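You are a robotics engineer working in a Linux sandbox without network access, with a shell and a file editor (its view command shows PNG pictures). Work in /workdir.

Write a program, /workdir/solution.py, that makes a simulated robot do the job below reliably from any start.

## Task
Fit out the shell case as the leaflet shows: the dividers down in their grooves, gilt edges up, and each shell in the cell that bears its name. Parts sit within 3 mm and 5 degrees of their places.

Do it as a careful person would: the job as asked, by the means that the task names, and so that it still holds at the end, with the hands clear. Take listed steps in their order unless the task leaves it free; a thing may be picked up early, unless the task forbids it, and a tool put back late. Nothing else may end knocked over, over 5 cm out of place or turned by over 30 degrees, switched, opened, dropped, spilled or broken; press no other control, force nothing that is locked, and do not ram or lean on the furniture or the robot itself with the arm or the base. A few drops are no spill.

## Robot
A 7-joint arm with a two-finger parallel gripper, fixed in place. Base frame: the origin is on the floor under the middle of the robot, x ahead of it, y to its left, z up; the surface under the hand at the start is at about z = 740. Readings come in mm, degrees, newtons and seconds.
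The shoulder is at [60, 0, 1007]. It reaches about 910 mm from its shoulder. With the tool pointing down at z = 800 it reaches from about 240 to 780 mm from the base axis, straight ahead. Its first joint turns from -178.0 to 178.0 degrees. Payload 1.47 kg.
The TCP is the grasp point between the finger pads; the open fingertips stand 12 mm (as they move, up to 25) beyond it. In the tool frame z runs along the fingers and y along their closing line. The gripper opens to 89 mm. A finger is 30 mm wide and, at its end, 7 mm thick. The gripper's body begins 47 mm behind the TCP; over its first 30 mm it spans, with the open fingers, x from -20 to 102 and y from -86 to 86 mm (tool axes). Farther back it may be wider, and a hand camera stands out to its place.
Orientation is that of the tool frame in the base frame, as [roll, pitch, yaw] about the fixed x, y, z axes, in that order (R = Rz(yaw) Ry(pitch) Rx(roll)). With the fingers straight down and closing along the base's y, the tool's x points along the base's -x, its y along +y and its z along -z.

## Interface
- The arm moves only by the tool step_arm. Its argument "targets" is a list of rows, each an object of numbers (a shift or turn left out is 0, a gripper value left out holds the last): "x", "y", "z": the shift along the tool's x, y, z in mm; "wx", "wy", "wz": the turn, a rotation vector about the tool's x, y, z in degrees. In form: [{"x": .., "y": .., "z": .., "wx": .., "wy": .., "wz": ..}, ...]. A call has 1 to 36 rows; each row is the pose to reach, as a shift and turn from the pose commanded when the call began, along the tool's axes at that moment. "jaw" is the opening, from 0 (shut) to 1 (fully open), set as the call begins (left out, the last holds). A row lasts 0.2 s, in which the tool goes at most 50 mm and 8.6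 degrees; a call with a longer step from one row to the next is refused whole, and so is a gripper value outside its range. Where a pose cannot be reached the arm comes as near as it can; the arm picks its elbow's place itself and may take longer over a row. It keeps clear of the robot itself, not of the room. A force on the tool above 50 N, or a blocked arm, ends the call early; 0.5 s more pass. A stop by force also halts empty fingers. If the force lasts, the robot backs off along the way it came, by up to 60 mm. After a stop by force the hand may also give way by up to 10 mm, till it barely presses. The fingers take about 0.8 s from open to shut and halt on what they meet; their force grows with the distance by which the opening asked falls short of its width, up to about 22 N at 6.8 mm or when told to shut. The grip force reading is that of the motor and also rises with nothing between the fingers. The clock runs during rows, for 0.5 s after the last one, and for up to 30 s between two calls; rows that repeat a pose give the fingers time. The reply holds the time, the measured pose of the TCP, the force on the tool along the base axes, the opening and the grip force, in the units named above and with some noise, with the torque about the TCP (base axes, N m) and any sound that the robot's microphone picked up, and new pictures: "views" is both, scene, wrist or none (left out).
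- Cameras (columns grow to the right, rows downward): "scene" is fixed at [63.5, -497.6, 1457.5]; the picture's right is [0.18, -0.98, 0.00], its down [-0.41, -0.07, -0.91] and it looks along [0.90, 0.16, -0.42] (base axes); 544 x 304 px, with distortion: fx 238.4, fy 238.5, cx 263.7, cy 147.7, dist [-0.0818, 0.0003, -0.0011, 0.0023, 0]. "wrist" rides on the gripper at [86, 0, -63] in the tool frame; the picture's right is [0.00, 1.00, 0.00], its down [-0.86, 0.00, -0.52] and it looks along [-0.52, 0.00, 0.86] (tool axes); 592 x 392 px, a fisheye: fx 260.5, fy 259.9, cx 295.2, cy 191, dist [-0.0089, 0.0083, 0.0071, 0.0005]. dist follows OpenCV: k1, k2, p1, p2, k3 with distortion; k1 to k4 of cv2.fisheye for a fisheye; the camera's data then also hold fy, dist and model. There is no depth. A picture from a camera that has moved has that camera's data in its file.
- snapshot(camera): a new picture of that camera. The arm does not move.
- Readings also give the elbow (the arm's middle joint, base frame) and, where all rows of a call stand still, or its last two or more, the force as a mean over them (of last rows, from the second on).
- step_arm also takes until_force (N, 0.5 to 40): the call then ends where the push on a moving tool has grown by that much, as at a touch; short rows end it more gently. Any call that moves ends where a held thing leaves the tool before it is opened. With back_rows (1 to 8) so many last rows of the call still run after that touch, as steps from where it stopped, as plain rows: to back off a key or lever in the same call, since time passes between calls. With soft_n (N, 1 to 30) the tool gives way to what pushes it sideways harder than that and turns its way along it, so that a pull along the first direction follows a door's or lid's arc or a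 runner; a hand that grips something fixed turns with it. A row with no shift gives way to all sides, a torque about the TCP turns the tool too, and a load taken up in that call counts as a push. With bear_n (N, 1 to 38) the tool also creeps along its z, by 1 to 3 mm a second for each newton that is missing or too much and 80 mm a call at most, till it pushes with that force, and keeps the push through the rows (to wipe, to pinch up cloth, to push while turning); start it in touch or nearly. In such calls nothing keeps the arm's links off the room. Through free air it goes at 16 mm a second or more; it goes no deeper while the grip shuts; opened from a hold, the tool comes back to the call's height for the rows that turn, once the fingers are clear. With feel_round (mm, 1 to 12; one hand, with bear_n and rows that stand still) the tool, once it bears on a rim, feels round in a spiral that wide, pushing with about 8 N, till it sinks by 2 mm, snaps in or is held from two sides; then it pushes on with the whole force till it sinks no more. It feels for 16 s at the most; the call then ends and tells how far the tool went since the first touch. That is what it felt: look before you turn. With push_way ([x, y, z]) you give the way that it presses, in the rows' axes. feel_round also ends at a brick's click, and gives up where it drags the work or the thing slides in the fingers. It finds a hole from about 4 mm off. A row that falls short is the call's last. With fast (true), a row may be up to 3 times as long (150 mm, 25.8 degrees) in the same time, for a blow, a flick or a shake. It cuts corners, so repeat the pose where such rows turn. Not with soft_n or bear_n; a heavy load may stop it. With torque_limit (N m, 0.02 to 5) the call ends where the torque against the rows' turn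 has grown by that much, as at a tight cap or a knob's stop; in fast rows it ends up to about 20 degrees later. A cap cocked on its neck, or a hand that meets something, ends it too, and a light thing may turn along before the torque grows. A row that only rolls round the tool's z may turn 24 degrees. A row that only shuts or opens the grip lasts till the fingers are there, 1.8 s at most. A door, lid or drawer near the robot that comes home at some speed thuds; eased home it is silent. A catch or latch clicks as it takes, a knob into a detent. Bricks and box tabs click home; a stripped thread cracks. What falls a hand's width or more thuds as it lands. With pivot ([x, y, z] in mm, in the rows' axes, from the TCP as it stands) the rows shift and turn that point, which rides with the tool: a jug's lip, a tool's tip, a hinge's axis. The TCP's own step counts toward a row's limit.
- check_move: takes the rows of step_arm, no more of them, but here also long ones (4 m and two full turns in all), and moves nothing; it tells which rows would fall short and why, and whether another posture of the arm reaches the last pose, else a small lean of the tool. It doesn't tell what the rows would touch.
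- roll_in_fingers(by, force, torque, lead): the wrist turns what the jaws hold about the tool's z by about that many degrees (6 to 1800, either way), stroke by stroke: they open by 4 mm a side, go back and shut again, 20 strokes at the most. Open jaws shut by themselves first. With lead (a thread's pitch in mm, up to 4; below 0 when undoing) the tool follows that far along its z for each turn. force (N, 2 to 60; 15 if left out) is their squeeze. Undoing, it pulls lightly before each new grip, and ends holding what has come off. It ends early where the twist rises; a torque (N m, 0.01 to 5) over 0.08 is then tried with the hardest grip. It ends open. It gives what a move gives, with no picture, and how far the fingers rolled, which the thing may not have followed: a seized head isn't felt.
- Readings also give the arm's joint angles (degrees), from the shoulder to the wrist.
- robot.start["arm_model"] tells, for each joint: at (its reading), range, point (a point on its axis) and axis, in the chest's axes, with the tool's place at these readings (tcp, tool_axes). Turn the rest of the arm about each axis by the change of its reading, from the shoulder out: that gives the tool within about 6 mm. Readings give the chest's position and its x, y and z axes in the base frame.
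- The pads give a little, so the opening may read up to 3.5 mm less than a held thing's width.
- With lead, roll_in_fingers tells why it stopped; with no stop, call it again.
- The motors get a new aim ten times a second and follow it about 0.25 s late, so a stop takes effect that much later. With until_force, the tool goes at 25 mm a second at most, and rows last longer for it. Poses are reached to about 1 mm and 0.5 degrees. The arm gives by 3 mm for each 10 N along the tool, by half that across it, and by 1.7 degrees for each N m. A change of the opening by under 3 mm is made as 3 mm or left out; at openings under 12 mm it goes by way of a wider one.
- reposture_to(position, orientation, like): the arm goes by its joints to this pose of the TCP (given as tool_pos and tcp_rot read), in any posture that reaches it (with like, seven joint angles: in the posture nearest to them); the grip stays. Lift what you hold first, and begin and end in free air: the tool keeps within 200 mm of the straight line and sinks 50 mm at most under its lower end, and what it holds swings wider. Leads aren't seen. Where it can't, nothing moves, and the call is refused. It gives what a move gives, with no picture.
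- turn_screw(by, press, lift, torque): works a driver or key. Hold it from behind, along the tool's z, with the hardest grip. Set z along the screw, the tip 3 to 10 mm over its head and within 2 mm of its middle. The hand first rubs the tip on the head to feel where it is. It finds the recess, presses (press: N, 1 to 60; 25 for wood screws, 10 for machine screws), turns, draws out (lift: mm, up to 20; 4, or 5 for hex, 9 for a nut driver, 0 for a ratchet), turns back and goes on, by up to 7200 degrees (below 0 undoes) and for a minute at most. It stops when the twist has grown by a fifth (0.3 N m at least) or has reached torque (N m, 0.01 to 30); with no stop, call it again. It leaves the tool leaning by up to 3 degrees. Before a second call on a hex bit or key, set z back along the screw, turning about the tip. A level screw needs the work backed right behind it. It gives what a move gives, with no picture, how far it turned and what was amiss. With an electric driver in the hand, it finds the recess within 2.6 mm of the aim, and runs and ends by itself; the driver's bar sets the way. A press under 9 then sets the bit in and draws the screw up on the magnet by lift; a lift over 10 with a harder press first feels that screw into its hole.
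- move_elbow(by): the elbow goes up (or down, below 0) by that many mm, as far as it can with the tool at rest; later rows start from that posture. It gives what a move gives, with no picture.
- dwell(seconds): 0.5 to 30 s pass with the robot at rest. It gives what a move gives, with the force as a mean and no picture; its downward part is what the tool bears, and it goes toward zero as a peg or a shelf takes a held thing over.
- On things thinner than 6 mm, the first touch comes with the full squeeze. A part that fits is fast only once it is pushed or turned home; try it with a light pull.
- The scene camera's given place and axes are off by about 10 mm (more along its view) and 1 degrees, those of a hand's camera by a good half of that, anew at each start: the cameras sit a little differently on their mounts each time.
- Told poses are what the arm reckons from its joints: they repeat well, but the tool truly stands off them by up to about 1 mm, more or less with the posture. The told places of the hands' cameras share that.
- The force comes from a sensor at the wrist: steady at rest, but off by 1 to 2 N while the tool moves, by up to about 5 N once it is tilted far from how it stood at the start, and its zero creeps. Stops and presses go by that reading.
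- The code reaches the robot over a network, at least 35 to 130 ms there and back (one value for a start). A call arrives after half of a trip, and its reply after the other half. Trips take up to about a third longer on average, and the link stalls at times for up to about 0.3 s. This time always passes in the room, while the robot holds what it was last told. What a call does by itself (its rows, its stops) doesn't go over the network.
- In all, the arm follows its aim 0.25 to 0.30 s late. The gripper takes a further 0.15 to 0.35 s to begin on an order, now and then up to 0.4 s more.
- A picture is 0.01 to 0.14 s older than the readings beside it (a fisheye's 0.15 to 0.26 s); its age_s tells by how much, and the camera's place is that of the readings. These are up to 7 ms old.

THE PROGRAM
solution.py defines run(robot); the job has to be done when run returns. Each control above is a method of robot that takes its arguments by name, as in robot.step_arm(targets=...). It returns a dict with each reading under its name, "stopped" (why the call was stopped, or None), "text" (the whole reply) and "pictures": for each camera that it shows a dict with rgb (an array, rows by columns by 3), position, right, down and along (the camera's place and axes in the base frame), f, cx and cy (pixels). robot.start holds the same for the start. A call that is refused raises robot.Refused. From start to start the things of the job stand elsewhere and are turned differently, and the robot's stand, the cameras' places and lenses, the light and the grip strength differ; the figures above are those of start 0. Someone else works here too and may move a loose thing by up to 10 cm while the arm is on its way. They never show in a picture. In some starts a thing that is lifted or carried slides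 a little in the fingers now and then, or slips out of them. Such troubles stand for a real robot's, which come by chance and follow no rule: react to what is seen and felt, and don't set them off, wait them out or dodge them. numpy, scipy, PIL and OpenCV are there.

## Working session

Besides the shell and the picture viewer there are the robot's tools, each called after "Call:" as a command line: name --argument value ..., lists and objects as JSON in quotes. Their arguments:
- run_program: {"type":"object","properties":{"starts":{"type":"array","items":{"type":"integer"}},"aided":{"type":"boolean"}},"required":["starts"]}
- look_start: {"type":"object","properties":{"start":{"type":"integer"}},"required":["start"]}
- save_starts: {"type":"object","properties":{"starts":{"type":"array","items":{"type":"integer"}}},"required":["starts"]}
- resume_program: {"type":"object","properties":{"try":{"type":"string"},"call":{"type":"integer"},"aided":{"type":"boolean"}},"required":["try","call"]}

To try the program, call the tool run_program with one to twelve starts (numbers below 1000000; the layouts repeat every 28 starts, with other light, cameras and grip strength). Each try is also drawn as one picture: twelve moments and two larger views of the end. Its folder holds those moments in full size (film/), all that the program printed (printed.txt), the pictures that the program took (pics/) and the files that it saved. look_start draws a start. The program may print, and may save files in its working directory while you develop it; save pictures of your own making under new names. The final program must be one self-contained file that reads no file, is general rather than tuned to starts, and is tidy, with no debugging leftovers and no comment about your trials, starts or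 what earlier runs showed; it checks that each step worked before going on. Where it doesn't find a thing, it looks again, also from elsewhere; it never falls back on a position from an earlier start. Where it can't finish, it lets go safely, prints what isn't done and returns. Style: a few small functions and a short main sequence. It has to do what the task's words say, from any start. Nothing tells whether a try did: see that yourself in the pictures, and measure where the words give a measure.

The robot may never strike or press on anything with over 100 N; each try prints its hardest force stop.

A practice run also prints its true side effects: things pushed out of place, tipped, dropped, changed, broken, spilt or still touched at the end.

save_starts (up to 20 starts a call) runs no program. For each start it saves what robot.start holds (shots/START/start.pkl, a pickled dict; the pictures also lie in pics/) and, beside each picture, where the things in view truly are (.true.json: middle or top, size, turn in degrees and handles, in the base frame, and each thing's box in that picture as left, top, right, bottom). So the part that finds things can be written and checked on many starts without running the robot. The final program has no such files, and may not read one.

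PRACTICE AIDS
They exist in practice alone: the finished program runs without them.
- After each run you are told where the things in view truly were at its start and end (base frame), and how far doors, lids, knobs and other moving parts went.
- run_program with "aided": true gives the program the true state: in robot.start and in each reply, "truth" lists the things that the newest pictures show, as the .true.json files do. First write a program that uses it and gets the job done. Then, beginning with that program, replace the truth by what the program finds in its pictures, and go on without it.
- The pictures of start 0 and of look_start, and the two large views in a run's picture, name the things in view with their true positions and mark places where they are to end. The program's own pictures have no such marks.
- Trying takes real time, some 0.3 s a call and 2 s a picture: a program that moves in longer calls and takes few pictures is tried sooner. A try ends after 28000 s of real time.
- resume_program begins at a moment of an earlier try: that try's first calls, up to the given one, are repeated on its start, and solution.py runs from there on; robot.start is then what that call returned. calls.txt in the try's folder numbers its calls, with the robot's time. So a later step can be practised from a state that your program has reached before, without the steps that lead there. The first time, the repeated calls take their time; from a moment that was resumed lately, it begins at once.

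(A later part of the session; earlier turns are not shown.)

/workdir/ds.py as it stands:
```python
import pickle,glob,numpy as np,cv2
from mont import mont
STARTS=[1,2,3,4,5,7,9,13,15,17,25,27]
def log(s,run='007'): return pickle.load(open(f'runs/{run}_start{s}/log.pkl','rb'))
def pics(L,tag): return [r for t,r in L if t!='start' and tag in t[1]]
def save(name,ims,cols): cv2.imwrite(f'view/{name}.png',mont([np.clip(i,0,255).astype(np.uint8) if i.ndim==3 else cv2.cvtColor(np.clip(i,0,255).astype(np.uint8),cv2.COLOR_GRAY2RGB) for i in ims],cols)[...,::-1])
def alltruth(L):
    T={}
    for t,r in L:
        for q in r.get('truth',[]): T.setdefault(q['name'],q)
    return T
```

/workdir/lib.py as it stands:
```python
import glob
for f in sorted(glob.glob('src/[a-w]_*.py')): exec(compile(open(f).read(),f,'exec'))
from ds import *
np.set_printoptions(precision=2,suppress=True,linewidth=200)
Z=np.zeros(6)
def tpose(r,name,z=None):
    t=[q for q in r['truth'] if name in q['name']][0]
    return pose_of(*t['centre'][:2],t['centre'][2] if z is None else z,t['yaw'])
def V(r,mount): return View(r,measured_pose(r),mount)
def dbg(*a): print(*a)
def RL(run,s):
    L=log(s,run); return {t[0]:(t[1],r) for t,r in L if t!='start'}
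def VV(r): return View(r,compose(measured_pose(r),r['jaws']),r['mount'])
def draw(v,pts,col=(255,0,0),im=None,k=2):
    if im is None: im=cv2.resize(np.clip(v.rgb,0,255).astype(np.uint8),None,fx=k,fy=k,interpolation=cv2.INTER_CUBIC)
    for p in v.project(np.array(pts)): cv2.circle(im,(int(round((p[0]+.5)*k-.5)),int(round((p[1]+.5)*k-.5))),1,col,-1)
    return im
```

```bash
cd /workdir && ls runs/013_start1 runs/013_start1/film; cat runs/013_start4/dbg.txt; echo; cat runs/013_start5/dbg.txt; cat start0/pics/000_scene.json | head -50; ls shots | head -50; cat shots/0/pics/*scene.true.json | head -60
```

```text
runs/013_start1:
calls.txt
calls_log.txt
dbg.txt
film
film.png
log.pkl
pics
printed.txt
solution.py

runs/013_start1/film:
00_0s.png
01_54s.png
02_102s.png
03_161s.png
04_251s.png
05_389s.png
06_534s.png
07_694s.png
08_856s.png
09_1055s.png
10_1299s.png
11_1598s.png
75 held [ 0.9  1.   0.   0.3 -0.   0. ] 6.1
78   lower (0, 0) 28.1 [-0.5, 0.6, 0.0] [-0.1, -0.07, -0.03]
82   lower (0, 0) 4.0 [-1.1, 0.1, 1.0] [0.09, -0.04, -0.1]
98 pressed -0.3
98 seated [-0.3 -0.   0.   0.  -0.   0. ]
125 held [ 0.7  0.1  0.   0.2 -0.   0. ] 6.1
128   lower (0, 0) 15.9 [-0.6, 2.5, 1.2] [0.01, -0.03, -0.12]
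131   lower (0, 0) 16.3 [-0.6, 0.0, 0.3] [-0.02, -0.05, -0.01]
134   lower (0, 0.8) 16.4 [-0.7, 0.3, 0.2] [-0.04, -0.08, -0.02]
137   lower (0, -0.8) 16.4 [-0.7, -0.2, 0.4] [0.02, -0.04, 0.03]
140   lower (1.2, 0) 16.3 [-0.6, 0.2, 0.4] [-0.02, -0.04, 0.0]
143   lower (-1.2, 0) 16.2 [-0.2, 0.1, 0.3] [-0.05, 0.0, 0.0]
146   lower (1.2, 0.8) 16.2 [0.0, 0.4, 0.5] [-0.08, -0.05, -0.1]
149   lower (-1.2, -0.8) 16.3 [-0.7, -0.2, 0.5] [-0.01, -0.03, 0.03]
152   lower (1.2, -0.8) 16.4 [-0.9, 0.0, 0.5] [0.0, -0.02, 0.06]
155   lower (-1.2, 0.8) 16.3 [-0.4, 0.0, 0.5] [-0.04, -0.03, -0.01]
158   lower (0, 1.6) 16.4 [-0.1, 0.0, 0.4] [0.02, -0.08, -0.1]
161   lower (0, -1.6) 16.3 [-0.9, -0.4, 0.8] [-0.03, -0.01, 0.09]
164   lower (2.5, 0) 16.1 [-0.7, -0.1, 0.7] [0.01, -0.08, 0.0]
167   lower (-2.5, 0) 16.4 [-0.2, 0.4, 0.2] [-0.09, -0.06, 0.0]
168 TROUBLE the divider does not go into its groove
201 held [ 0.9 -0.  -0.   0.3 -0.   0. ] 6.1
205   lower (0, 0) -0.5 [-1.7, 0.3, 2.9] [0.1, -0.01, 0.04]
221 pressed -0.6
221 seated [ 0.3  0.4  0.  -0.1 -0.   0. ]
246 held [ 0.1 -1.5 -0.   0.2 -0.   0. ] 6.1
250   lower (0, 0) -0.2 [-0.7, -1.4, 1.4] [0.09, -0.08, 0.11]
266 pressed -0.4
266 seated [ 0.2  0.2  0.  -0.1 -0.   0. ]
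307 held [-2.6  0.2 -0.   0.2 -0.   0. ] 6.1
310   lower (0, 0) 26.5 [-0.3, -0.5, -1.0] [0.07, -0.12, 0.02]
313   lower (0, 0) 24.7 [-0.4, -0.3, -1.4] [0.05, -0.13, 0.03]
316   lower (0, 0.8) 19.3 [-1.1, -1.2, 0.7] [0.08, -0.19, 0.09]
319   lower (0, -0.8) 18.7 [-0.8, -0.3, -0.4] [0.14, -0.11, -0.01]
322   lower (1.2, 0) 19.0 [-0.9, 0.2, -0.3] [0.13, -0.24, -0.13]
325   lower (-1.2, 0) 17.0 [-0.4, 0.3, -0.7] [0.11, -0.05, -0.06]
328   lower (1.2, 0.8) 19.1 [-1.2, -0.4, -0.2] [0.12, -0.23, -0.02]
331   lower (-1.2, -0.8) 17.8 [-0.9, 0.6, -0.7] [0.14, -0.26, -0.02]
334   lower (1.2, -0.8) 18.9 [-0.9, 0.4, -0.2] [0.13, -0.11, 0.01]
337   lower (-1.2, 0.8) 17.1 [-1.1, -0.7, -0.3] [0.08, -0.1, 0.02]
340   lower (0, 1.6) 19.0 [-1.0, -1.0, -0.1] [0.1, -0.11, 0.05]
343   lower (0, -1.6) 18.6 [-0.3, 1.9, -0.6] [0.15, -0.06, -0.07]
346   lower (2.5, 0) 19.2 [-0.6, -0.7, -0.4] [0.13, -0.12, 0.04]
349   lower (-2.5, 0) 10.2 [1.0, 0.0, -1.6] [0.08, -0.22, 0.05]
350 TROUBLE the divider does not go into its groove
382 held [-0.  -0.3  0.   0.1 -0.  -0. ] 6.1
386   lower (0, 0) 0.0 [-2.0, -1.5, 2.5] [0.04, 0.0, 0.07]
402 pressed -0.8
402 seated [-1.   0.   0.   0.1 -0.   0. ]
425  see scallop 0.62 0.93 [346.8 -36.6 740.  134. ]
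432   took scallop turn 270.0 pitch 0 w 54.3 open 64.3 gap 54.3 ground -0.2 [1.4, -1.4, 2.5]
435 TROUBLE the cell of the scallop is out of reach
447  see scallop 0.62 0.93 [346.4 -36.3 740.  494.3]
456   took scallop turn 90.0 pitch 10 w 54.3 open 64.3 gap 54.3 ground 0.1 [0.0, 0.7, 3.2]
472 TROUBLE the cell of the scallop is out of reach
479   case unseen
489  see whelk 0.73 0.99 [538.9 135.4 740.  531.7]
496   took whelk turn 180.0 pitch 0 w 29.9 open 39.9 gap 27.7 ground -0.1 [-0.1, -0.1, -0.6]
512 TROUBLE the cell of the whelk is out of reach
523  see whelk 0.74 0.97 [538.4 134.4 740.  886. ]
530   took whelk turn 180.0 pitch 0 w 29.9 open 39.9 gap 27.7 ground 0.1 [0.1, -0.6, -0.5]
536   laid case [ 0.7 -1.4  0.2] drop 0.0 met 1.5 [-0.1, -0.7, 0.1] 27.7
544  see whelk 0.57 0.94 [656.6 300.1 746.7 271.3]
544 OFF whelk [ 0.3 -0.8] 2.6
549  see cockle 0.86 1.0 [759.6  15.1 740.  221.9]
556   took cockle turn 90.0 pitch 0 w 43.8 open 53.8 gap 42.9 ground -0.2 [-0.2, -0.4, 2.1]
562   laid case [-0.   0.3  0. ] drop 0.0 met -0.5 [0.4, -0.1, -0.7] 42.9
570  see cockle 0.62 0.85 [655.2 221.  746.7 638.8]
570 OFF cockle [-1.2 -0.1] 10.3
576   nudge -1.1 [0.1, -0.7, 1.3] [-0.1, 0.4, 0.6]
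582  see cockle 0.6 0.86 [ 656.6  220.3  746.7 1513.1]
582 OFF cockle [-0.2  0.2] 164.5
588   nudge -1.0 [0.6, 0.3, 1.7] [0.4, 0.5, 2.0]
594  see cockle 0.55 0.83 [ 654.6  214.7  746.7 2063.5]
594 OFF cockle [ 5.1 -0.4] -5.1
600   nudge -1.7 [-0.2, -0.3, 1.6] [-0.6, -2.3, 2.6]
606  see cockle 0.58 0.85 [ 656.2  219.6  746.7 2797.1]
606 OFF cockle [0.3 1.1] 8.5
612   nudge -1.4 [0.4, -0.5, 1.5] [-0.1, -0.4, 2.0]
618  see cockle 0.59 0.85 [ 656.2  219.8  746.7 3157. ]
618 OFF cockle [-0.1  1. ] 8.5
624   nudge -0.8 [0.2, -0.4, 1.8] [0.3, -0.8, 0.6]
630  see cockle 0.61 0.85 [ 656.2  220.1  746.7 3671.6]
630 OFF cockle [-0.2  0.8] 163.0
636   nudge -0.7 [0.8, 0.2, 1.3] [0.2, 0.5, 1.8]
637 TROUBLE the cockle does not stay in its place
643  see cockle 0.55 0.85 [ 654.7  214.3  746.7 4582.3]
643 OFF cockle [ 5.4 -0.8] -6.4
649   nudge -1.4 [-0.3, -0.7, 1.3] [0.4, -2.2, 2.3]
655  see cockle 0.63 0.83 [ 656.2  219.1  746.7 5159.1]
655 OFF cockle [0.7 1.1] -149.4
661   nudge 0.1 [-0.1, -0.2, 1.4] [0.0, -1.5, 2.4]
667  see cockle 0.63 0.85 [ 656.2  219.4  746.7 5315.3]
667 OFF cockle [0.6 1.1] 6.7
673   nudge -0.5 [-0.1, -0.8, 1.5] [0.2, -0.7, 0.1]
679  see cockle 0.63 0.83 [ 655.9  219.4  746.7 6035.8]
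679 OFF cockle [0.1 0.8] 7.2
685   nudge -1.2 [0.1, -0.4, 1.5] [0.1, -0.4, 0.7]
691  see cockle 0.57 0.85 [ 655.7  220.1  746.7 6395.5]
691 OFF cockle [-0.3  0.7] 6.9
697   nudge -0.8 [1.2, -0.9, 1.1] [0.5, -1.1, -0.2]
703  see cockle 0.63 0.85 [ 655.6  220.1  746.7 6744. ]
703 OFF cockle [-0.5  0.4] -4.6
709   nudge -1.5 [-0.3, -0.7, 1.3] [-0.3, -1.1, 1.8]
715  see cockle 0.62 0.85 [ 656.   220.3  746.7 7115.9]
715 OFF cockle [-0.6  0.9] 7.3
721   nudge -1.1 [0.1, -0.9, 1.3] [0.0, -0.6, 1.8]
722 TROUBLE the cockle does not stay in its place
728  see cowrie 0.49 1.0 [362.7  78.9 740.  225.7]
735   took cowrie turn 180.0 pitch 0 w 30.5 open 40.5 gap 31.5 ground -0.0 [-0.2, -0.4, -0.7]
741   laid case [ 1.4 -0.1  0.1] drop 0.0 met 1.7 [-0.3, -0.7, 0.0] 31.5
749  see cowrie 0.27 0.89 [591.9 383.4 746.7 628.4]
749 OFF cowrie [-0.1  1.9] -0.5
754  see starfish 0.51 0.97 [713.7 117.4 740.  675.2]
761 TROUBLE the fingers did not get the starfish
767  see starfish 0.21 0.24 [ 729.9  132.5  740.  1312.5]
789  see starfish 0.42 0.97 [736.7 141.  740.  701.4]
796 TROUBLE the fingers did not get the starfish
802  see moon snail 0.73 0.94 [493.9  71.4 740.  614.3]
809   took moon snail turn 90.0 pitch 0 w 39.8 open 49.8 gap 38.8 ground 0.0 [0.2, -0.6, -0.9]
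825 TROUBLE the cell of the moon snail is out of reach
836  see moon snail 0.74 0.89 [493.6  71.6 740.  974.8]
843   took moon snail turn 90.0 pitch 0 w 39.8 open 49.8 gap 38.8 ground 0.1 [-0.1, -0.7, -0.7]
859 TROUBLE the cell of the moon snail is out of reach
870  see turret 0.74 0.97 [677.  -57.9 740.  533.2]
877   took turret turn 180.0 pitch 0 w 20.5 open 30.5 gap 18.6 ground -0.1 [0.3, -0.3, -1.3]
883   laid case [1.2 0.2 0.2] drop 0.0 met 1.7 [0.1, -0.5, -0.7] 18.6
891   case unseen
901  see turret 0.54 0.97 [517.  384.4 746.7 268. ]
901 OFF turret [-0.3 -2.3] -1.1
908   nudge -0.8 [-0.1, -0.6, 1.2] [-1.5, -0.6, 2.7]
914   case unseen
924  see turret 0.56 0.0 [517.6 392.5 746.7 268.2]
946   case unseen
956  see turret 0.1 0.0 [521.  427.1 740.  189.5]
978   case unseen
988  see turret 0.08 0.0 [528.6 427.  740.  189.3]
1007 TROUBLE the turret is not to be seen
1012   case unseen
1022  see turret 0.09 0.0 [524.4 427.2 740.  189.6]
1044   case unseen
1054  see turret 0.09 0.0 [516.6 426.9 740.  189.5]
1076   case unseen
1086  see turret 0.08 0.0 [515.5 426.8 740.  189.9]
1105 TROUBLE the turret is not to be seen
1110  see urchin 0.62 1.0 [578.6  64.3 740.   79.2]
1117   took urchin turn 270.0 pitch 0 w 41.8 open 51.8 gap 40.7 ground -0.1 [0.0, -0.2, -1.3]
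1124   laid case [0.4 0.4 0.1] drop 0.0 met 2.2 [-0.2, -0.2, -1.0] 40.7
1133   case unseen
1143  see urchin 0.52 1.0 [514.2 301.8 746.7 629.5]
1143 OFF urchin [ 0.6 -3.7] 0.3
1150   took urchin turn 90.0 pitch 0 w 41.8 open 45.8 gap 40.7 ground -1.0 [-0.2, -0.3, -1.1]
1151 TROUBLE the arm stopped on its way: stopped in row 5: the held thing left the tool; the commanded pose is now the measured one
1157   case unseen
1167  see urchin 0.53 0.89 [512.5 316.9 746.7 989.1]
1167 OFF urchin [-14.5  -5.6] -0.2
1173   nudge -2.2 [-0.6, 0.0, 0.9] [-0.5, 3.2, 3.0]
1179   case unseen
1189  see urchin 0.52 0.92 [ 517.1  305.7  746.7 1348.6]
1189 OFF urchin [-3.3 -0.7] -0.6
1195   nudge -2.0 [-0.3, -0.1, 1.2] [-0.4, 1.6, 1.7]
1201   case unseen
1211  see urchin 0.52 0.92 [ 516.8  303.9  746.7 1708.4]
1211 OFF urchin [-1.4 -1.2] -0.9
1218  see olive 0.49 0.96 [426.9 211.6 740.   91.6]
1225   took olive turn 0.0 pitch 0 w 22.0 open 32.0 gap 20.5 ground 0.0 [-0.1, 0.3, -1.4]
1232   laid case [-0.2 -0.4 -0. ] drop 0.0 met 1.9 [-0.3, 0.1, -1.2] 20.5
1240  see olive 0.43 0.94 [515.7 221.  746.7 631.6]
1240 OFF olive [ 1.4 -0.8] 2.4

59 held [-3.   0.9 -0.   0.1 -0.   0. ] 5.9
63   lower (0, 0) 0.2 [1.1, -1.0, -0.3] [0.13, 0.25, -0.05]
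75 pressed -0.5
75 seated [ 0.3 -0.5  0.   0.  -0.   0. ]
102 held [ 1.1 -1.7 -0.   0.3 -0.  -0. ] 5.9
106   lower (0, 0) -0.8 [-0.5, 0.8, 2.0] [-0.08, 0.03, -0.07]
122 pressed -0.5
122 seated [ 0.3  0.1  0.   0.1 -0.   0. ]
153 held [-1.8 -0.1  0.  -0.1 -0.  -0. ] 5.9
157   lower (0, 0) 0.0 [-0.4, -0.3, 0.1] [0.06, 0.04, -0.06]
169 pressed -0.5
169 seated [-0.6  0.5  0.  -0.  -0.   0. ]
198 held [-1.6 -0.3  0.   0.1 -0.   0. ] 5.9
202   lower (0, 0) -0.1 [0.8, 1.0, 0.9] [0.08, 0.01, -0.01]
214 pressed -0.4
214 seated [-0.5  0.1  0.  -0.  -0.   0. ]
237  see scallop 0.63 0.96 [471.6 -87.5 740.  307.4]
244   took scallop turn 90.0 pitch 0 w 54.3 open 64.3 gap 54.5 ground 0.0 [-0.5, -0.1, 2.6]
250   laid case [-0.4  0.5  0.1] drop 19.1 met 0.6 [-1.5, -0.7, 2.2] 54.5
257  see scallop 0.38 0.9 [577.5 206.4 746.7 542.8]
257 OFF scallop [-0.6  0. ] 2.4
262   case unseen
268  see whelk 0.6 1.0 [679.3 196.2 740.  242.5]
275   took whelk turn 180.0 pitch 0 w 29.9 open 39.9 gap 27.7 ground -0.1 [-0.4, -0.1, -0.1]
291 TROUBLE the cell of the whelk is out of reach
302   case unseen
308  see whelk 0.67 1.0 [679.2 195.5 740.  242.2]
315   took whelk turn 180.0 pitch 0 w 29.9 open 39.9 gap 27.7 ground -0.0 [-0.4, -0.1, 0.2]
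331 TROUBLE the cell of the whelk is out of reach
342  see cockle 0.79 1.0 [643.9  46.8 740.  444.2]
349   took cockle turn 270.0 pitch 0 w 43.8 open 53.8 gap 43.2 ground -0.1 [-0.7, -0.4, 2.6]
365 TROUBLE the cell of the cockle is out of reach
376  see cockle 0.8 1.0 [643.5  47.8 740.  804.6]
383   took cockle turn 270.0 pitch 0 w 43.8 open 53.8 gap 42.9 ground -0.1 [-1.1, -0.1, 2.8]
399   laid case [ 0.3  0.6 -0. ] drop 0.0 met -0.6 [-1.0, -0.3, 0.5] 42.9
407  see cockle 0.68 0.88 [415.6 203.8 746.7 538.7]
407 OFF cockle [-0.4  1.9] -1.6
411 TROUBLE the arm stopped on its way: None
418 TROUBLE the arm stopped on its way: None
426  see starfish 0.65 0.97 [753.5 -19.5 740.  529.7]
433   took starfish turn 270.0 pitch 0 w 49.3 open 59.3 gap 51.5 ground 0.2 [-1.3, 0.0, 3.4]
439   laid case [ 0.1 -0.1  0.1] drop 19.1 met 0.3 [-0.4, 0.2, 0.4] 51.5
446  see starfish 0.46 0.89 [496.4 277.  746.7 559.5]
446 OFF starfish [ 1.6 -2. ] 19.2
453   nudge -3.2 [-0.7, 0.1, 2.1] [-1.6, -0.6, 3.1]
459  see starfish 0.47 0.9 [497.2 277.2 746.7 559.3]
459 OFF starfish [ 1.  -2.2] 18.9
466   nudge -3.1 [-1.0, -0.1, 2.4] [-2.4, -1.4, 3.5]
472  see starfish 0.44 0.92 [497.3 277.1 746.7 919.1]
472 OFF starfish [ 0.9 -2.4] 18.7
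479   nudge -2.9 [-1.0, 0.0, 2.3] [-1.9, 0.1, 3.0]
485  see starfish 0.48 0.92 [ 497.3  277.1  746.7 1279. ]
485 OFF starfish [ 0.8 -2.3] 18.7
492   nudge -3.0 [-0.9, -0.1, 2.5] [-2.5, -0.3, 3.4]
498  see starfish 0.44 0.92 [ 497.4  277.   746.7 1639. ]
498 OFF starfish [ 0.7 -2.3] 18.7
505   nudge -2.8 [-0.8, 0.1, 2.3] [-1.1, 0.1, 2.7]
511  see starfish 0.47 0.9 [ 497.9  277.4  746.7 1638.9]
511 OFF starfish [ 0.2 -2.3] 18.6
518   nudge -3.0 [-0.8, 0.1, 2.3] [-1.1, -0.4, 3.8]
519 TROUBLE the starfish does not stay in its place
525  see starfish 0.46 0.88 [ 498.1  277.6  746.7 1638.9]
525 OFF starfish [ 0.2 -2.4] 18.6
532   nudge -2.9 [-1.0, 0.1, 2.3] [-0.8, -0.3, 3.2]
538  see starfish 0.46 0.92 [ 498.2  277.3  746.7 1639. ]
538 OFF starfish [ 0.2 -2.4] 18.7
545   nudge -2.8 [-0.9, 0.0, 2.6] [-0.4, -0.1, 3.0]
551  see starfish 0.48 0.93 [ 498.2  277.5  746.7 1638.9]
551 OFF starfish [ 0.2 -2.4] 18.6
558   nudge -3.2 [-0.8, 0.1, 2.4] [-1.0, -0.5, 3.5]
564  see starfish 0.44 0.93 [ 498.1  277.6  746.7 2359. ]
564 OFF starfish [ 0.2 -2.4] 18.6
571   nudge -2.9 [-0.7, 0.1, 2.3] [-0.8, -0.1, 3.4]
577  see starfish 0.45 0.9 [ 498.2  277.4  746.7 2358.9]
577 OFF starfish [ 0.  -2.5] 18.6
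584   nudge -2.9 [-0.6, 0.0, 2.7] [-1.4, 0.1, 3.4]
590  see starfish 0.48 0.89 [ 498.2  277.4  746.7 2358.8]
590 OFF starfish [ 0.1 -2.5] 18.4
597   nudge -2.8 [-0.6, 0.1, 2.7] [-0.9, -0.3, 2.9]
603  see starfish 0.46 0.92 [ 498.2  277.5  746.7 2358.8]
603 OFF starfish [ 0.1 -2.5] 18.4
610   nudge -3.0 [-0.8, 0.1, 2.6] [-0.7, -0.4, 2.8]
611 TROUBLE the starfish does not stay in its place
617  see moon snail 0.64 0.9 [555.5  22.4 740.  800.8]
624   took moon snail turn 270.0 pitch 0 w 39.8 open 49.8 gap 39.3 ground -0.0 [-0.5, 0.4, 0.3]
630   laid case [0.1 0.5 0.1] drop 0.0 met 1.3 [-0.5, 0.0, 0.7] 39.3
638  see moon snail 0.58 0.82 [414.2 274.  746.7 899.5]
638 OFF moon snail [0.7 0.8] -0.9
645  see turret 0.59 0.99 [704.5  98.4 740.  446.6]
652   took turret turn 0.0 pitch 0 w 20.5 open 30.5 gap 18.8 ground -0.1 [-0.5, 0.0, 0.2]
658   laid case [ 0.2 -0.6 -0.1] drop 0.0 met 1.1 [-0.5, 0.1, 0.7] 18.5
667  see turret 0.47 0.96 [577.8 346.  746.7 531.1]
667 OFF turret [-1.3 -1.5] -9.3
671 TROUBLE the fingers came down on something by the turret
677  see turret 0.45 1.0 [577.9 346.  746.7 531.4]
677 OFF turret [-1.4 -1.5] -8.9
681 TROUBLE the fingers came down on something by the turret
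687  see urchin 0.63 1.0 [ 566.6 -166.5  740.   400.5]
694   took urchin turn 270.0 pitch 0 w 41.8 open 51.8 gap 40.9 ground -0.0 [-0.5, -0.1, 0.2]
700   laid case [0.  0.1 0.1] drop 0.0 met 2.1 [-0.5, -0.1, 0.9] 40.9
708  see urchin 0.54 0.86 [494.9 342.6 746.7 540.8]
708 OFF urchin [0.9 1.4] 0.5
715  see olive 0.54 0.99 [441.8  86.6 740.  609.2]
722   took olive turn 180.0 pitch 0 w 22.0 open 32.0 gap 20.5 ground -0.1 [-0.4, 0.0, 0.4]
728   laid case [-0.4  0.2 -0. ] drop 0.0 met 1.4 [-0.6, -0.1, 0.7] 20.5
736  see olive 0.46 0.97 [415.5 344.5 746.7 180.1]
736 OFF olive [-0.6 -0.6] -0.1
{"position": [63.5, -497.6, 1457.5], "right": [0.1754, -0.9845, 0.0], "down": [-0.4091, -0.0729, -0.9096], "along": [0.8955, 0.1596, -0.4155], "f": 238.4, "cx": 263.7, "cy": 147.7, "fy": 238.5, "dist": [-0.0818, 0.0003, -0.0011, 0.0023, 0], "model": "radial", "age_s": 0.038}0
1
10
11
12
13
14
15
16
17
18
19
2
20
21
22
23
24
25
26
27
3
4
5
6
7
8
9
{"time_s": 0.0, "things": [{"name": "shell case", "centre": [447.0, 204.0, 757.0], "size": [260.0, 224.0, 34.0], "yaw": 93.0, "tilt": 0, "foot_top_z": [740.0, 774.0], "box": [20, 241, 136, 326]}, {"name": "long divider", "centre": [521.0, 558.0, 760.0], "size": [245.0, 6.0, 28.0], "yaw": -1.0, "tilt": 0, "foot_top_z": [746.0, 774.0], "box": [-3, 217, 58, 277]}, {"name": "long divider", "centre": [520.0, 510.0, 760.0], "size": [245.0, 6.0, 28.0], "yaw": -1.0, "tilt": 0, "foot_top_z": [746.0, 774.0], "box": [4, 219, 66, 280]}, {"name": "short divider", "centre": [520.0, 462.0, 760.0], "size": [209.0, 6.0, 28.0], "yaw": -1.0, "tilt": 0, "foot_top_z": [746.0, 774.0], "box": [16, 225, 70, 278]}, {"name": "short divider", "centre": [519.0, 414.0, 760.0], "size": [209.0, 6.0, 28.0], "yaw": -1.0, "tilt": 0, "foot_top_z": [746.0, 774.0], "box": [25, 227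, 78, 281]}, {"name": "small scallop shell", "centre": [843.0, -110.0, 747.0], "size": [55.0, 49.0, 15.0], "yaw": -37.0, "tilt": 0, "foot_top_z": [740.0, 755.0], "box": [201, 215, 212, 224]}, {"name": "small whelk shell", "centre": [611.0, -14.0, 753.0], "size": [58.0, 28.0, 27.0], "yaw": 163.0, "tilt": 0, "foot_top_z": [740.0, 767.0], "box": [154, 249, 167, 262]}, {"name": "small cockle shell", "centre": [741.0, 58.0, 750.0], "size": [44.0, 48.0, 19.0], "yaw": 2.0, "tilt": 0, "foot_top_z": [740.0, 759.0], "box": [155, 226, 167, 235]}, {"name": "small cowrie shell", "centre": [509.0, -132.0, 750.0], "size": [49.0, 32.0, 20.0], "yaw": -141.0, "tilt": 0, "foot_top_z": [740.0, 760.0], "box": [172, 279, 182, 294]}, {"name": "small red starfish", "centre": [691.0, 239.0, 747.0], "size": [52.0, 54.0, 14.0], "yaw": -73.0, "tilt": 0, "foot_top_z": [740.0, 754.0], "box": [110, 228, 124, 238]}, {"name": "small moon snail shell", "centre": [670.0, -237.0, 750.0], "size": [40.0, 40.0, 21.0], "yaw": 87.0, "tilt": 0, "foot_top_z": [740.0, 761.0], "box": [217, 249, 228, 259]}, {"name": "small turret shell", "centre": [395.0, -1.0, 749.0], "size": [64.0, 19.0, 18.0], "yaw": 177.0, "tilt": 0, "foot_top_z": [740.0, 758.0], "box": [114, 300, 131, 321]}, {"name": "small urchin shell", "centre": [503.0, -210.0, 751.0], "size": [42.0, 42.0, 22.0], "yaw": -119.0, "tilt": 0, "foot_top_z": [740.0, 762.0], "box": [192, 285, 205, 300]}, {"name": "small olive shell", "centre": [399.0, -79.0, 750.0], "size": [51.0, 20.0, 20.0], "yaw": 17.0, "tilt": 0, "foot_top_z": [740.0, 760.0], "box": [139, 306, 150, 324]}, {"name": "divider block", "centre": [520.0, 486.0, 747.0], "size": [170.0, 190.0, 15.0], "yaw": -1.0, "tilt": 0, "foot_top_z": [740.0, 755.0], "box": [10, 228, 78, 278]}]}
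```

```bash
cd /workdir && cat > t2.py <<'E'
from lib import *
ims=[]
for s,n in ((1,254),(5,291),(4,901),(1,684),(4,582),(1,486)):
    R=RL('013',s)
    ks=[k for k in R if k<=n]
    if (s,n) in ((1,254),(5,291)): ks=[k for k in ks if 'lay_in_cell' in R[k][0] and 'find_case' not in R[k][0]]
    k=ks[-1]; v=VV(R[k][1]); print(s,k,R[k][0],v.tool)
    ims.append(v.rgb)
save('a',ims,2)
E
python t2.py
```

```text
1 251 ['place_shell', 'lay_in_cell', 'look'] [640.38  80.59 811.4  -97.4   -0.2    0.1 ]
5 288 ['place_shell', 'lay_in_cell', 'look'] [491.31 205.94 813.9    0.3    0.1    0.  ]
4 901 ['look_down', 'look_from', 'look'] [467.31 341.01 826.7   39.8   15.    -0.1 ]
1 684 ['look_down', 'look_from', 'look'] [427.58 148.03 826.8   22.2   15.1    0.3 ]
4 582 ['look_down', 'look_from', 'look'] [592.92 197.7  827.5   20.4   15.1   -0.  ]
1 486 ['look_down', 'look_from', 'look'] [508.42 140.   827.1   17.3   15.    -0.2 ]
```

View /workdir/view/a.png

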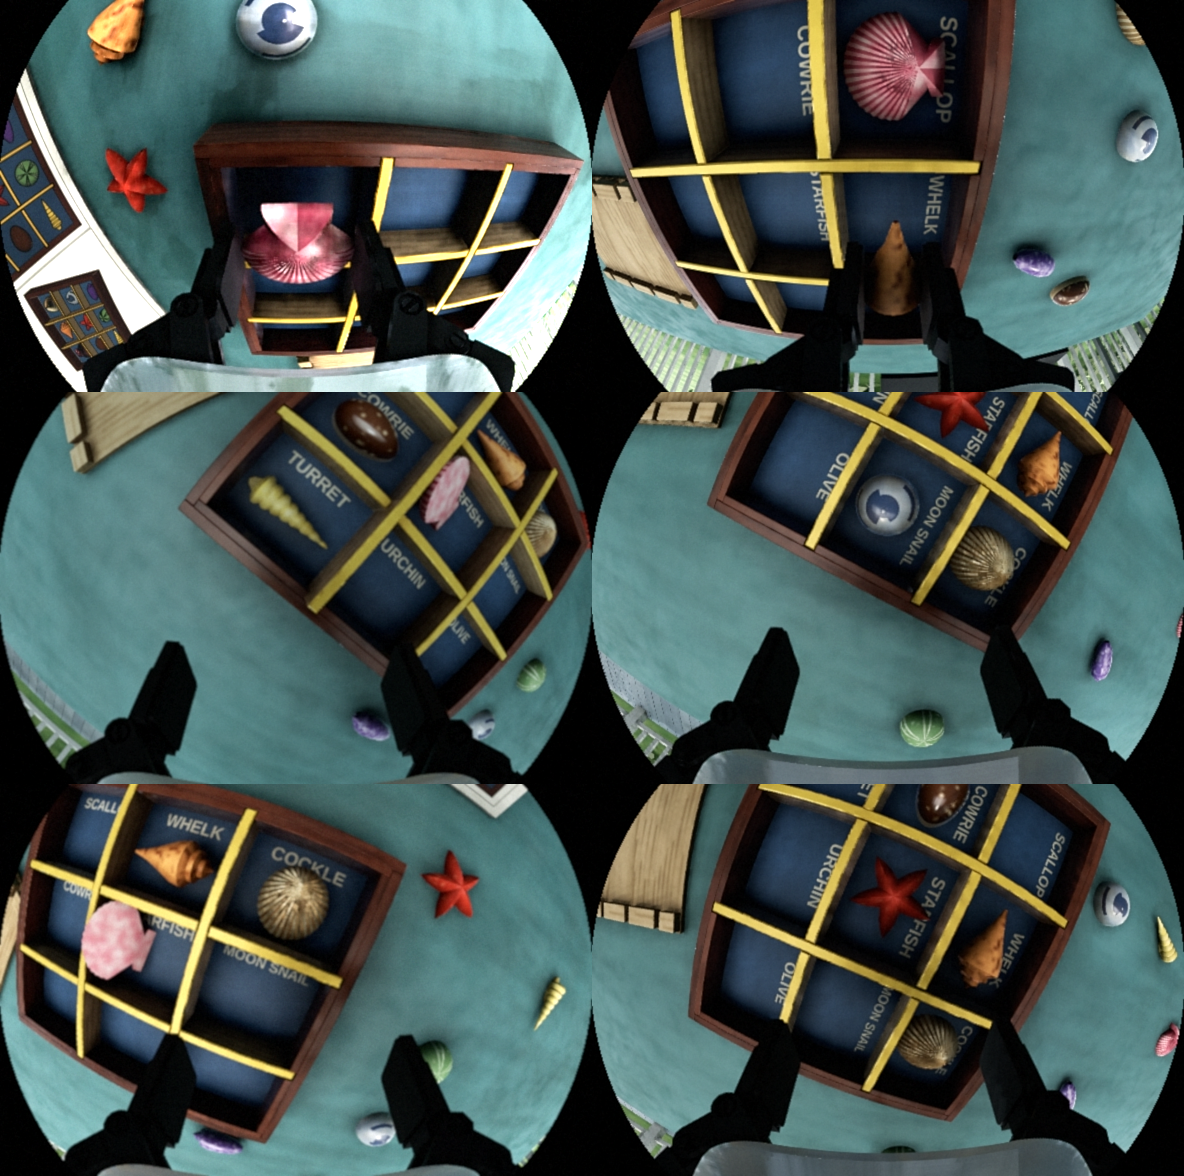

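```bash
cd /workdir && grep -n "left the tool" runs/01[23]_*/calls_log.txt | cut -c1-330; echo; sed -n 426,480p runs/013_start4/calls_log.txt | cut -c1-260
```

```text
runs/013_start4/calls_log.txt:467:467 695.5 look_down>look_from>look [549.2, 277.4, 876.1, 29.4, 24.9, -0.0] e [-0.0, -0.1, -0.4, -0.1] F [-0.7, -0.6, -0.7] [0.1, -0.15, 0.0] g 42.9 0.0 j [32, 12, -2, 129, 1, 15, -1] {} stopped in row 2: the held thing left the tool; the commande 
runs/013_start4/calls_log.txt:1151:1151 1775.1 attempt>place_shell>take_shell [514.1, 302.9, 819.1, -0.5, -0.1, -0.0] e [-0.1, 0.4, 0.4, -0.0] F [0.0, 0.0, -1.4] [0.02, -0.03, -0.02] g 31.9 0.1 j [11, 27, 25, 109, -15, 47, 44] {} stopped in row 5: the held thing left the tool; the commande 
runs/013_start7/calls_log.txt:96:96 144.7 fit_divider>aim_divider>travel [564.6, 138.9, 829.6, -42.1, 19.8, 0.1] e [-6.3, 136.0, 0.6, 47.7] F [0.0, -0.1, -0.1] [-0.01, 0.0, -0.01] g 0.0 23.1 j [28, 17, -9, 124, -28, 33, 85] {} stopped in row 7: the held thing left the tool; the commande 

426 617.8 place_shell>take_shell>open_to [304.9, -70.1, 816.2, 31.5, 25.0, -0.0] e [-0.0, -0.5, -0.2, -0.1] F [-0.9, -0.3, -0.7] [0.06, -0.17, -0.01] g 64.2 0.1 j [4, -47, -60, 181, -35, 26, -47] {'jaw': 0.7230283830672941}  
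427 619.4 place_shell>take_shell>travel [346.5, -35.6, 813.5, 44.0, 0.1, 0.1] e [0.2, 0.5, -0.5, 0.0] F [-0.3, -0.3, -0.2] [0.05, -0.03, 0.0] g 64.2 0.1 j [30, -23, -43, 164, -26, 37, -32] {}  
428 620.3 place_shell>take_shell>travel [347.0, -37.2, 797.1, 43.9, 0.1, 0.1] e [0.7, -1.1, -0.1, -0.1] F [0.3, -0.2, 0.0] [0.02, 0.03, 0.0] g 64.2 0.1 j [32, -19, -45, 164, -25, 32, -34] {}  
429 623.1 place_shell>take_shell>feel_down [346.0, -36.3, 764.8, 44.0, 0.1, 0.2] e [-0.3, -0.2, -0.4, 0.0] F [0.3, -0.3, -0.4] [0.05, 0.04, 0.0] g 64.2 0.1 j [37, -9, -49, 165, -19, 22, -38] {'until_force': 3.0}  
430 624.9 place_shell>take_shell>feel_down [346.7, -36.4, 760.0, 43.9, 0.1, 0.1] e [0.4, -0.3, 2.8, -0.1] F [0.3, -0.3, 1.0] [0.05, 0.06, -0.01] g 64.2 0.1 j [38, -8, -50, 165, -17, 20, -40] {'until_force': 3.0} stopped in row 6: the force on the tool changed 
431 625.8 attempt>place_shell>take_shell [346.6, -36.4, 761.2, 43.9, 0.1, 0.1] e [0.3, -0.3, -0.0, -0.1] F [0.5, -0.3, -0.3] [0.05, 0.06, 0.0] g 64.2 0.0 j [38, -8, -50, 165, -17, 21, -40] {}  
432 628.0 take_shell>close_on>open_to [347.0, -36.0, 762.4, 44.0, 0.1, -0.0] e [0.7, 0.1, 1.2, 0.0] F [1.4, -1.4, 2.5] [0.01, 0.11, 0.03] g 54.3 27.4 j [38, -8, -49, 165, -18, 21, -39] {'jaw': 0.5095452369998784}  
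433 629.6 attempt>place_shell>take_shell [346.0, -35.5, 810.2, 43.9, 0.1, -0.0] e [-0.3, 0.6, -0.0, -0.1] F [0.0, -0.2, -0.5] [0.02, -0.02, 0.0] g 54.3 27.4 j [30, -22, -42, 164, -26, 36, -32] {}  
434 634.0 place_shell>lay_in_cell>travel [660.5, 381.4, 810.3, 178.4, -0.2, -0.2] e [-0.7, 0.5, -0.6, -0.3] F [0.4, 0.1, -0.8] [-0.01, 0.05, 0.0] g 54.3 27.6 j [37, 64, -12, 46, 11, 72, -150] {}  
435 635.0 place_shell>lay_in_cell>look [660.5, 381.4, 810.2, 178.9, 0.3, -0.1] e [-0.5, 0.3, -0.5, 0.3] F [0.3, -0.3, -0.5] [0.05, 0.03, 0.0] g 54.3 27.4 j [37, 65, -12, 44, 11, 73, -150] {}  
436 636.2 attempt>let_go>travel [661.3, 381.8, 851.3, 178.9, 0.1, -0.2] e [0.3, 0.7, 1.3, 0.3] F [0.4, -0.3, 0.3] [0.03, 0.04, -0.01] g 54.3 27.2 j [36, 64, -11, 39, 11, 78, -150] {}  
437 640.5 attempt>let_go>travel [346.6, -36.8, 851.1, 44.3, -0.3, -0.2] e [0.3, -0.7, 1.1, 0.3] F [0.6, -0.2, -0.6] [0.03, 0.07, 0.0] g 54.3 27.9 j [27, -31, -37, 161, -25, 47, -32] {}  
438 641.4 attempt>let_go>travel [346.6, -36.8, 812.8, 44.0, -0.3, -0.1] e [0.3, -0.7, 1.6, 0.0] F [0.5, -0.3, -0.1] [0.05, 0.07, 0.0] g 54.3 27.3 j [29, -22, -41, 163, -25, 37, -33] {}  
439 645.2 attempt>let_go>feel_down [346.7, -36.7, 766.4, 44.0, -0.3, -0.1] e [0.4, -0.6, 0.2, 0.0] F [0.4, -0.1, 0.0] [0.01, 0.05, 0.0] g 54.3 27.7 j [34, -9, -46, 165, -18, 23, -38] {'until_force': 3.0}  
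440 646.9 attempt>let_go>feel_down [347.1, -36.2, 762.5, 43.9, -0.3, -0.1] e [0.8, -0.1, 3.3, -0.1] F [0.2, -0.1, 0.2] [0.05, -0.01, -0.01] g 54.3 27.3 j [35, -8, -46, 165, -17, 21, -39] {'until_force': 3.0} stopped in row 5: the force on the tool changed by a
441 648.4 attempt>let_go>open_to [347.1, -36.2, 762.5, 43.9, -0.3, -0.1] e [0.8, -0.1, 0.0, -0.1] F [0.2, 0.0, -0.2] [0.0, 0.02, 0.0] g 59.3 0.0 j [35, -8, -46, 165, -17, 21, -39] {'jaw': 0.6662921348314607}  
442 650.0 attempt>let_go>withdraw [346.8, -36.0, 814.1, 43.9, -0.2, -0.1] e [0.5, 0.1, 0.1, -0.1] F [0.1, 0.0, -0.3] [0.01, 0.0, 0.0] g 59.3 0.0 j [28, -22, -40, 163, -25, 37, -33] {}  
443 651.7 place_shell>locate_shell>open_to [346.9, -35.7, 814.1, 43.9, -0.3, -0.1] e [0.6, 0.4, 0.1, -0.1] F [0.2, 0.2, -0.5] [-0.04, 0.01, -0.01] g 88.9 0.1 j [28, -22, -40, 163, -25, 37, -33] {'jaw': 1.0}  
444 652.5 look_down>look_from>travel [346.5, -36.3, 849.5, 43.9, -0.2, -0.2] e [0.2, -0.2, -0.5, -0.1] F [0.0, -0.3, -0.4] [0.04, -0.01, -0.01] g 88.9 0.2 j [26, -30, -36, 161, -24, 46, -32] {}  
445 654.2 look_down>look_from>travel [303.9, -63.8, 850.4, 32.8, 25.0, -0.2] e [0.6, -0.0, 0.4, 0.1] F [-1.0, -0.1, -0.6] [0.04, -0.17, -0.03] g 88.9 0.0 j [1, -59, -51, 180, -30, 39, -46] {}  
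446 655.1 look_down>look_from>travel [304.0, -63.8, 816.4, 32.8, 24.9, 0.1] e [0.7, -0.0, -0.2, 0.1] F [-0.3, -0.2, -0.5] [0.06, -0.08, 0.0] g 88.9 0.1 j [6, -49, -62, 181, -40, 28, -44] {}  
447 656.2 look_down>look_from>look [304.4, -64.1, 816.7, 32.8, 24.9, -0.0] e [0.9, -0.3, 0.2, 0.0] F [-0.5, -0.2, -0.5] [0.04, -0.11, -0.01] g 88.9 0.0 j [6, -49, -62, 181, -40, 28, -44] {}  
448 658.1 place_shell>take_shell>open_to [304.4, -64.1, 816.7, 32.8, 24.9, -0.0] e [0.9, -0.3, 0.2, 0.0] F [-0.5, -0.3, -0.5] [0.07, -0.11, -0.01] g 63.8 0.1 j [6, -49, -62, 181, -40, 28, -44] {'jaw': 0.7230283830672941}  
449 661.1 place_shell>take_shell>travel [314.5, -57.5, 837.0, -9.3, 10.9, -0.1] e [0.9, 0.1, -0.1, 0.0] F [0.3, -0.6, -0.6] [0.08, 0.01, 0.01] g 63.8 0.0 j [33, -62, -59, 172, -64, 57, 38] {}  
450 664.0 place_shell>take_shell>travel [333.3, -46.2, 828.6, -93.6, 7.2, 0.0] e [-0.2, 0.0, 0.2, -0.0] F [0.3, -0.7, -0.4] [0.08, 0.03, -0.01] g 63.8 0.1 j [40, -34, -50, 163, -45, 50, 122] {}  
451 665.9 place_shell>take_shell>travel [343.9, -40.6, 814.3, -135.6, 10.2, 0.1] e [0.9, -0.0, 0.3, 0.1] F [0.4, -0.3, 0.0] [0.02, 0.05, -0.02] g 63.8 0.0 j [41, -19, -47, 158, -30, 47, 155] {}  
452 666.7 place_shell>take_shell>travel [343.8, -41.0, 799.5, -135.5, 10.2, 0.1] e [0.8, -0.4, 0.0, 0.2] F [0.8, -0.4, -0.3] [0.05, 0.11, -0.02] g 63.8 0.0 j [42, -16, -48, 158, -29, 43, 154] {}  
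453 669.6 place_shell>take_shell>feel_down [343.1, -40.3, 767.4, -135.4, 10.3, 0.1] e [0.1, 0.3, -0.1, 0.3] F [0.6, -0.3, -0.1] [0.04, 0.09, -0.01] g 63.8 0.1 j [44, -6, -50, 160, -24, 33, 150] {'until_force': 3.0}  
454 671.3 place_shell>take_shell>feel_down [342.7, -40.2, 762.6, -135.5, 10.2, 0.1] e [-0.3, 0.4, 3.1, 0.2] F [0.4, -0.1, 0.3] [0.02, 0.06, -0.01] g 63.8 0.0 j [44, -5, -51, 160, -22, 31, 150] {'until_force': 3.0} stopped in row 6: the force on the tool change
455 672.2 attempt>place_shell>take_shell [343.0, -40.2, 763.6, -135.5, 10.2, 0.1] e [0.0, 0.4, -0.2, 0.2] F [0.5, -0.2, 0.0] [0.03, 0.05, -0.02] g 63.8 0.1 j [44, -5, -51, 160, -23, 32, 150] {}  
456 673.6 take_shell>close_on>open_to [343.2, -40.2, 764.4, -135.4, 10.1, 0.0] e [0.2, 0.4, 0.6, 0.3] F [0.0, 0.7, 3.2] [0.06, 0.13, 0.01] g 54.3 22.8 j [44, -5, -51, 160, -23, 32, 150] {'jaw': 0.5095452369998784}  
457 675.3 attempt>place_shell>take_shell [342.9, -40.8, 812.5, -135.5, 10.2, 0.1] e [-0.1, -0.2, 0.0, 0.2] F [0.6, 0.1, -0.6] [-0.01, 0.11, -0.02] g 54.3 22.0 j [39, -19, -45, 158, -30, 46, 154] {}  
458 679.4 place_shell>lay_in_cell>travel [669.4, 382.5, 815.1, -1.6, 10.0, 0.1] e [0.8, 0.2, 1.9, -0.2] F [0.0, -0.5, -0.3] [0.07, -0.04, 0.0] g 54.3 22.6 j [38, 55, -8, 63, 1, 54, 35] {}  
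459 680.4 place_shell>lay_in_cell>look [668.5, 382.6, 813.8, -1.5, 10.0, -0.1] e [-0.3, 0.2, 0.0, -0.0] F [-0.4, -0.8, -0.9] [0.12, -0.1, 0.02] g 54.3 22.1 j [39, 55, -8, 63, 1, 54, 35] {}  
460 682.1 look_down>look_from>travel [668.3, 382.4, 848.5, -1.5, 10.0, -0.1] e [-0.5, 0.0, -1.5, -0.0] F [-0.1, -0.7, -0.6] [0.1, -0.04, 0.02] g 54.3 22.8 j [38, 52, -8, 62, 1, 58, 35] {}  
461 684.9 look_down>look_from>travel [550.8, 278.3, 876.1, 29.6, 25.0, -0.2] e [-0.3, 0.5, -0.5, 0.2] F [-1.2, -0.4, -0.4] [0.06, -0.16, -0.01] g 54.3 22.0 j [30, 12, 0, 128, 0, 14, 0] {}  
462 686.0 look_down>look_from>look [551.5, 278.4, 876.5, 29.6, 25.0, -0.1] e [0.5, 0.5, 0.1, 0.1] F [-0.6, -0.2, -0.6] [0.04, -0.12, -0.01] g 54.3 22.3 j [30, 12, 0, 128, 0, 15, 0] {}  
463 688.7 place_shell>lay_in_cell>travel [666.2, 382.8, 813.5, -1.4, 10.1, 0.2] e [-0.3, 0.6, 0.3, -0.1] F [0.1, -0.2, -0.5] [0.04, 0.0, 0.01] g 54.3 22.7 j [38, 54, -8, 64, 1, 54, 35] {}  
464 689.8 place_shell>lay_in_cell>look [666.2, 382.8, 813.5, -1.4, 10.1, 0.2] e [-0.2, 0.4, 0.2, -0.1] F [0.2, -0.2, -0.5] [0.04, 0.02, 0.0] g 54.3 21.9 j [38, 54, -8, 64, 1, 54, 35] {}  
465 691.5 look_down>look_from>travel [666.0, 382.0, 848.4, -1.4, 10.1, 0.2] e [-0.4, -0.4, -1.6, -0.1] F [-0.3, -0.4, -0.5] [0.06, -0.08, 0.01] g 54.3 22.3 j [38, 51, -8, 63, 1, 58, 35] {}  
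466 694.4 look_down>look_from>travel [549.3, 277.6, 876.3, 29.4, 24.9, -0.0] e [0.1, 0.1, -0.3, -0.1] F [-0.8, -0.3, -0.8] [0.07, -0.16, 0.0] g 54.3 27.3 j [32, 12, -2, 128, 1, 15, -1] {}  
467 695.5 look_down>look_from>look [549.2, 277.4, 876.1, 29.4, 24.9, -0.0] e [-0.0, -0.1, -0.4, -0.1] F [-0.7, -0.6, -0.7] [0.1, -0.15, 0.0] g 42.9 0.0 j [32, 12, -2, 129, 1, 15, -1] {} stopped in row 2: the held thing left the tool; the commande 
468 697.4 place_shell>lay_in_cell>travel [666.7, 382.0, 812.8, -1.6, 10.1, 0.1] e [0.1, 0.1, -0.4, -0.3] F [-0.3, -0.3, -0.5] [0.04, -0.09, 0.0] g 46.0 0.0 j [39, 54, -10, 64, 2, 54, 35] {}  
469 698.5 place_shell>lay_in_cell>look [666.3, 382.0, 812.5, -1.4, 10.2, 0.1] e [-0.3, 0.1, -0.6, 0.0] F [-0.4, -0.3, -0.7] [0.02, -0.08, 0.0] g 46.0 0.0 j [39, 54, -10, 65, 2, 53, 34] {}  
470 699.5 look_down>look_from>travel [666.8, 381.0, 849.6, -1.4, 10.0, -0.0] e [0.2, -0.9, -0.4, 0.0] F [-0.1, -0.5, 0.0] [0.07, 0.0, 0.0] g 46.0 0.0 j [39, 52, -10, 62, 2, 58, 34] {}  
471 701.6 look_down>look_from>travel [549.4, 276.7, 876.8, 29.4, 24.9, -0.1] e [0.1, -0.5, 0.2, -0.1] F [-1.0, -0.9, -0.8] [0.12, -0.19, 0.01] g 46.0 0.1 j [32, 12, -2, 129, 1, 15, -1] {}  
472 702.6 look_down>look_from>look [549.6, 277.0, 876.7, 29.4, 24.8, -0.0] e [0.3, -0.1, 0.1, -0.1] F [-0.9, -0.5, -0.7] [0.07, -0.17, -0.01] g 46.0 0.1 j [32, 12, -2, 128, 1, 15, -1] {}  
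473 703.5 attempt>let_go>withdraw [549.5, 277.0, 876.7, 29.4, 24.8, -0.0] e [0.2, -0.1, 0.1, -0.1] F [-0.9, -0.5, -0.8] [0.08, -0.17, -0.01] g 46.0 0.1 j [32, 12, -2, 128, 1, 15, -1] {}  
474 705.2 place_shell>locate_shell>open_to [549.5, 277.0, 876.7, 29.4, 24.8, -0.0] e [0.2, -0.1, 0.1, -0.1] F [-1.0, -0.5, -0.7] [0.08, -0.19, -0.01] g 88.5 0.0 j [32, 12, -2, 128, 1, 15, -1] {'jaw': 1.0}  
475 706.5 look_down>look_from>travel [530.3, 237.2, 892.8, 25.9, 11.4, 0.1] e [-0.1, -0.4, 0.3, -0.2] F [-0.3, -0.5, -0.6] [0.06, -0.06, 0.01] g 88.5 0.1 j [30, 9, -3, 123, 1, 37, 0] {}  
476 707.8 look_down>look_from>travel [492.3, 158.6, 874.1, 19.6, 8.6, 0.0] e [-0.3, -0.1, -0.1, 0.2] F [0.2, 0.0, -0.5] [0.02, 0.0, -0.01] g 88.5 0.1 j [26, 0, -6, 136, 0, 35, 1] {}  
477 708.9 look_down>look_from>travel [473.2, 118.6, 850.0, 16.3, 14.9, -0.1] e [-0.4, -0.6, 0.0, 0.3] F [-1.3, -0.8, -0.9] [0.11, -0.21, 0.01] g 88.5 0.1 j [24, -4, -8, 149, -2, 21, 1] {}  
478 709.7 look_down>look_from>travel [474.4, 119.3, 826.9, 16.2, 14.9, -0.2] e [0.8, 0.1, 0.0, 0.2] F [-0.7, -0.3, -0.7] [0.05, -0.14, 0.01] g 88.5 0.0 j [24, 0, -8, 149, 0, 16, 0] {}  
479 710.8 look_down>look_from>look [474.2, 119.1, 827.2, 16.2, 14.9, -0.2] e [0.3, -0.1, 0.3, 0.1] F [-0.6, -0.5, -0.8] [0.07, -0.12, 0.02] g 88.5 0.0 j [24, 0, -8, 149, 0, 16, 0] {}  
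480 711.8 look_down>look_from>travel [473.8, 119.2, 849.8, 16.3, 15.0, -0.2] e [-0.1, -0.0, -0.2, 0.2] F [-0.7, -0.6, -0.7] [0.09, -0.15, 0.02] g 88.5 0.1 j [24, -4, -8, 149, -2, 20, 1] {}  
```

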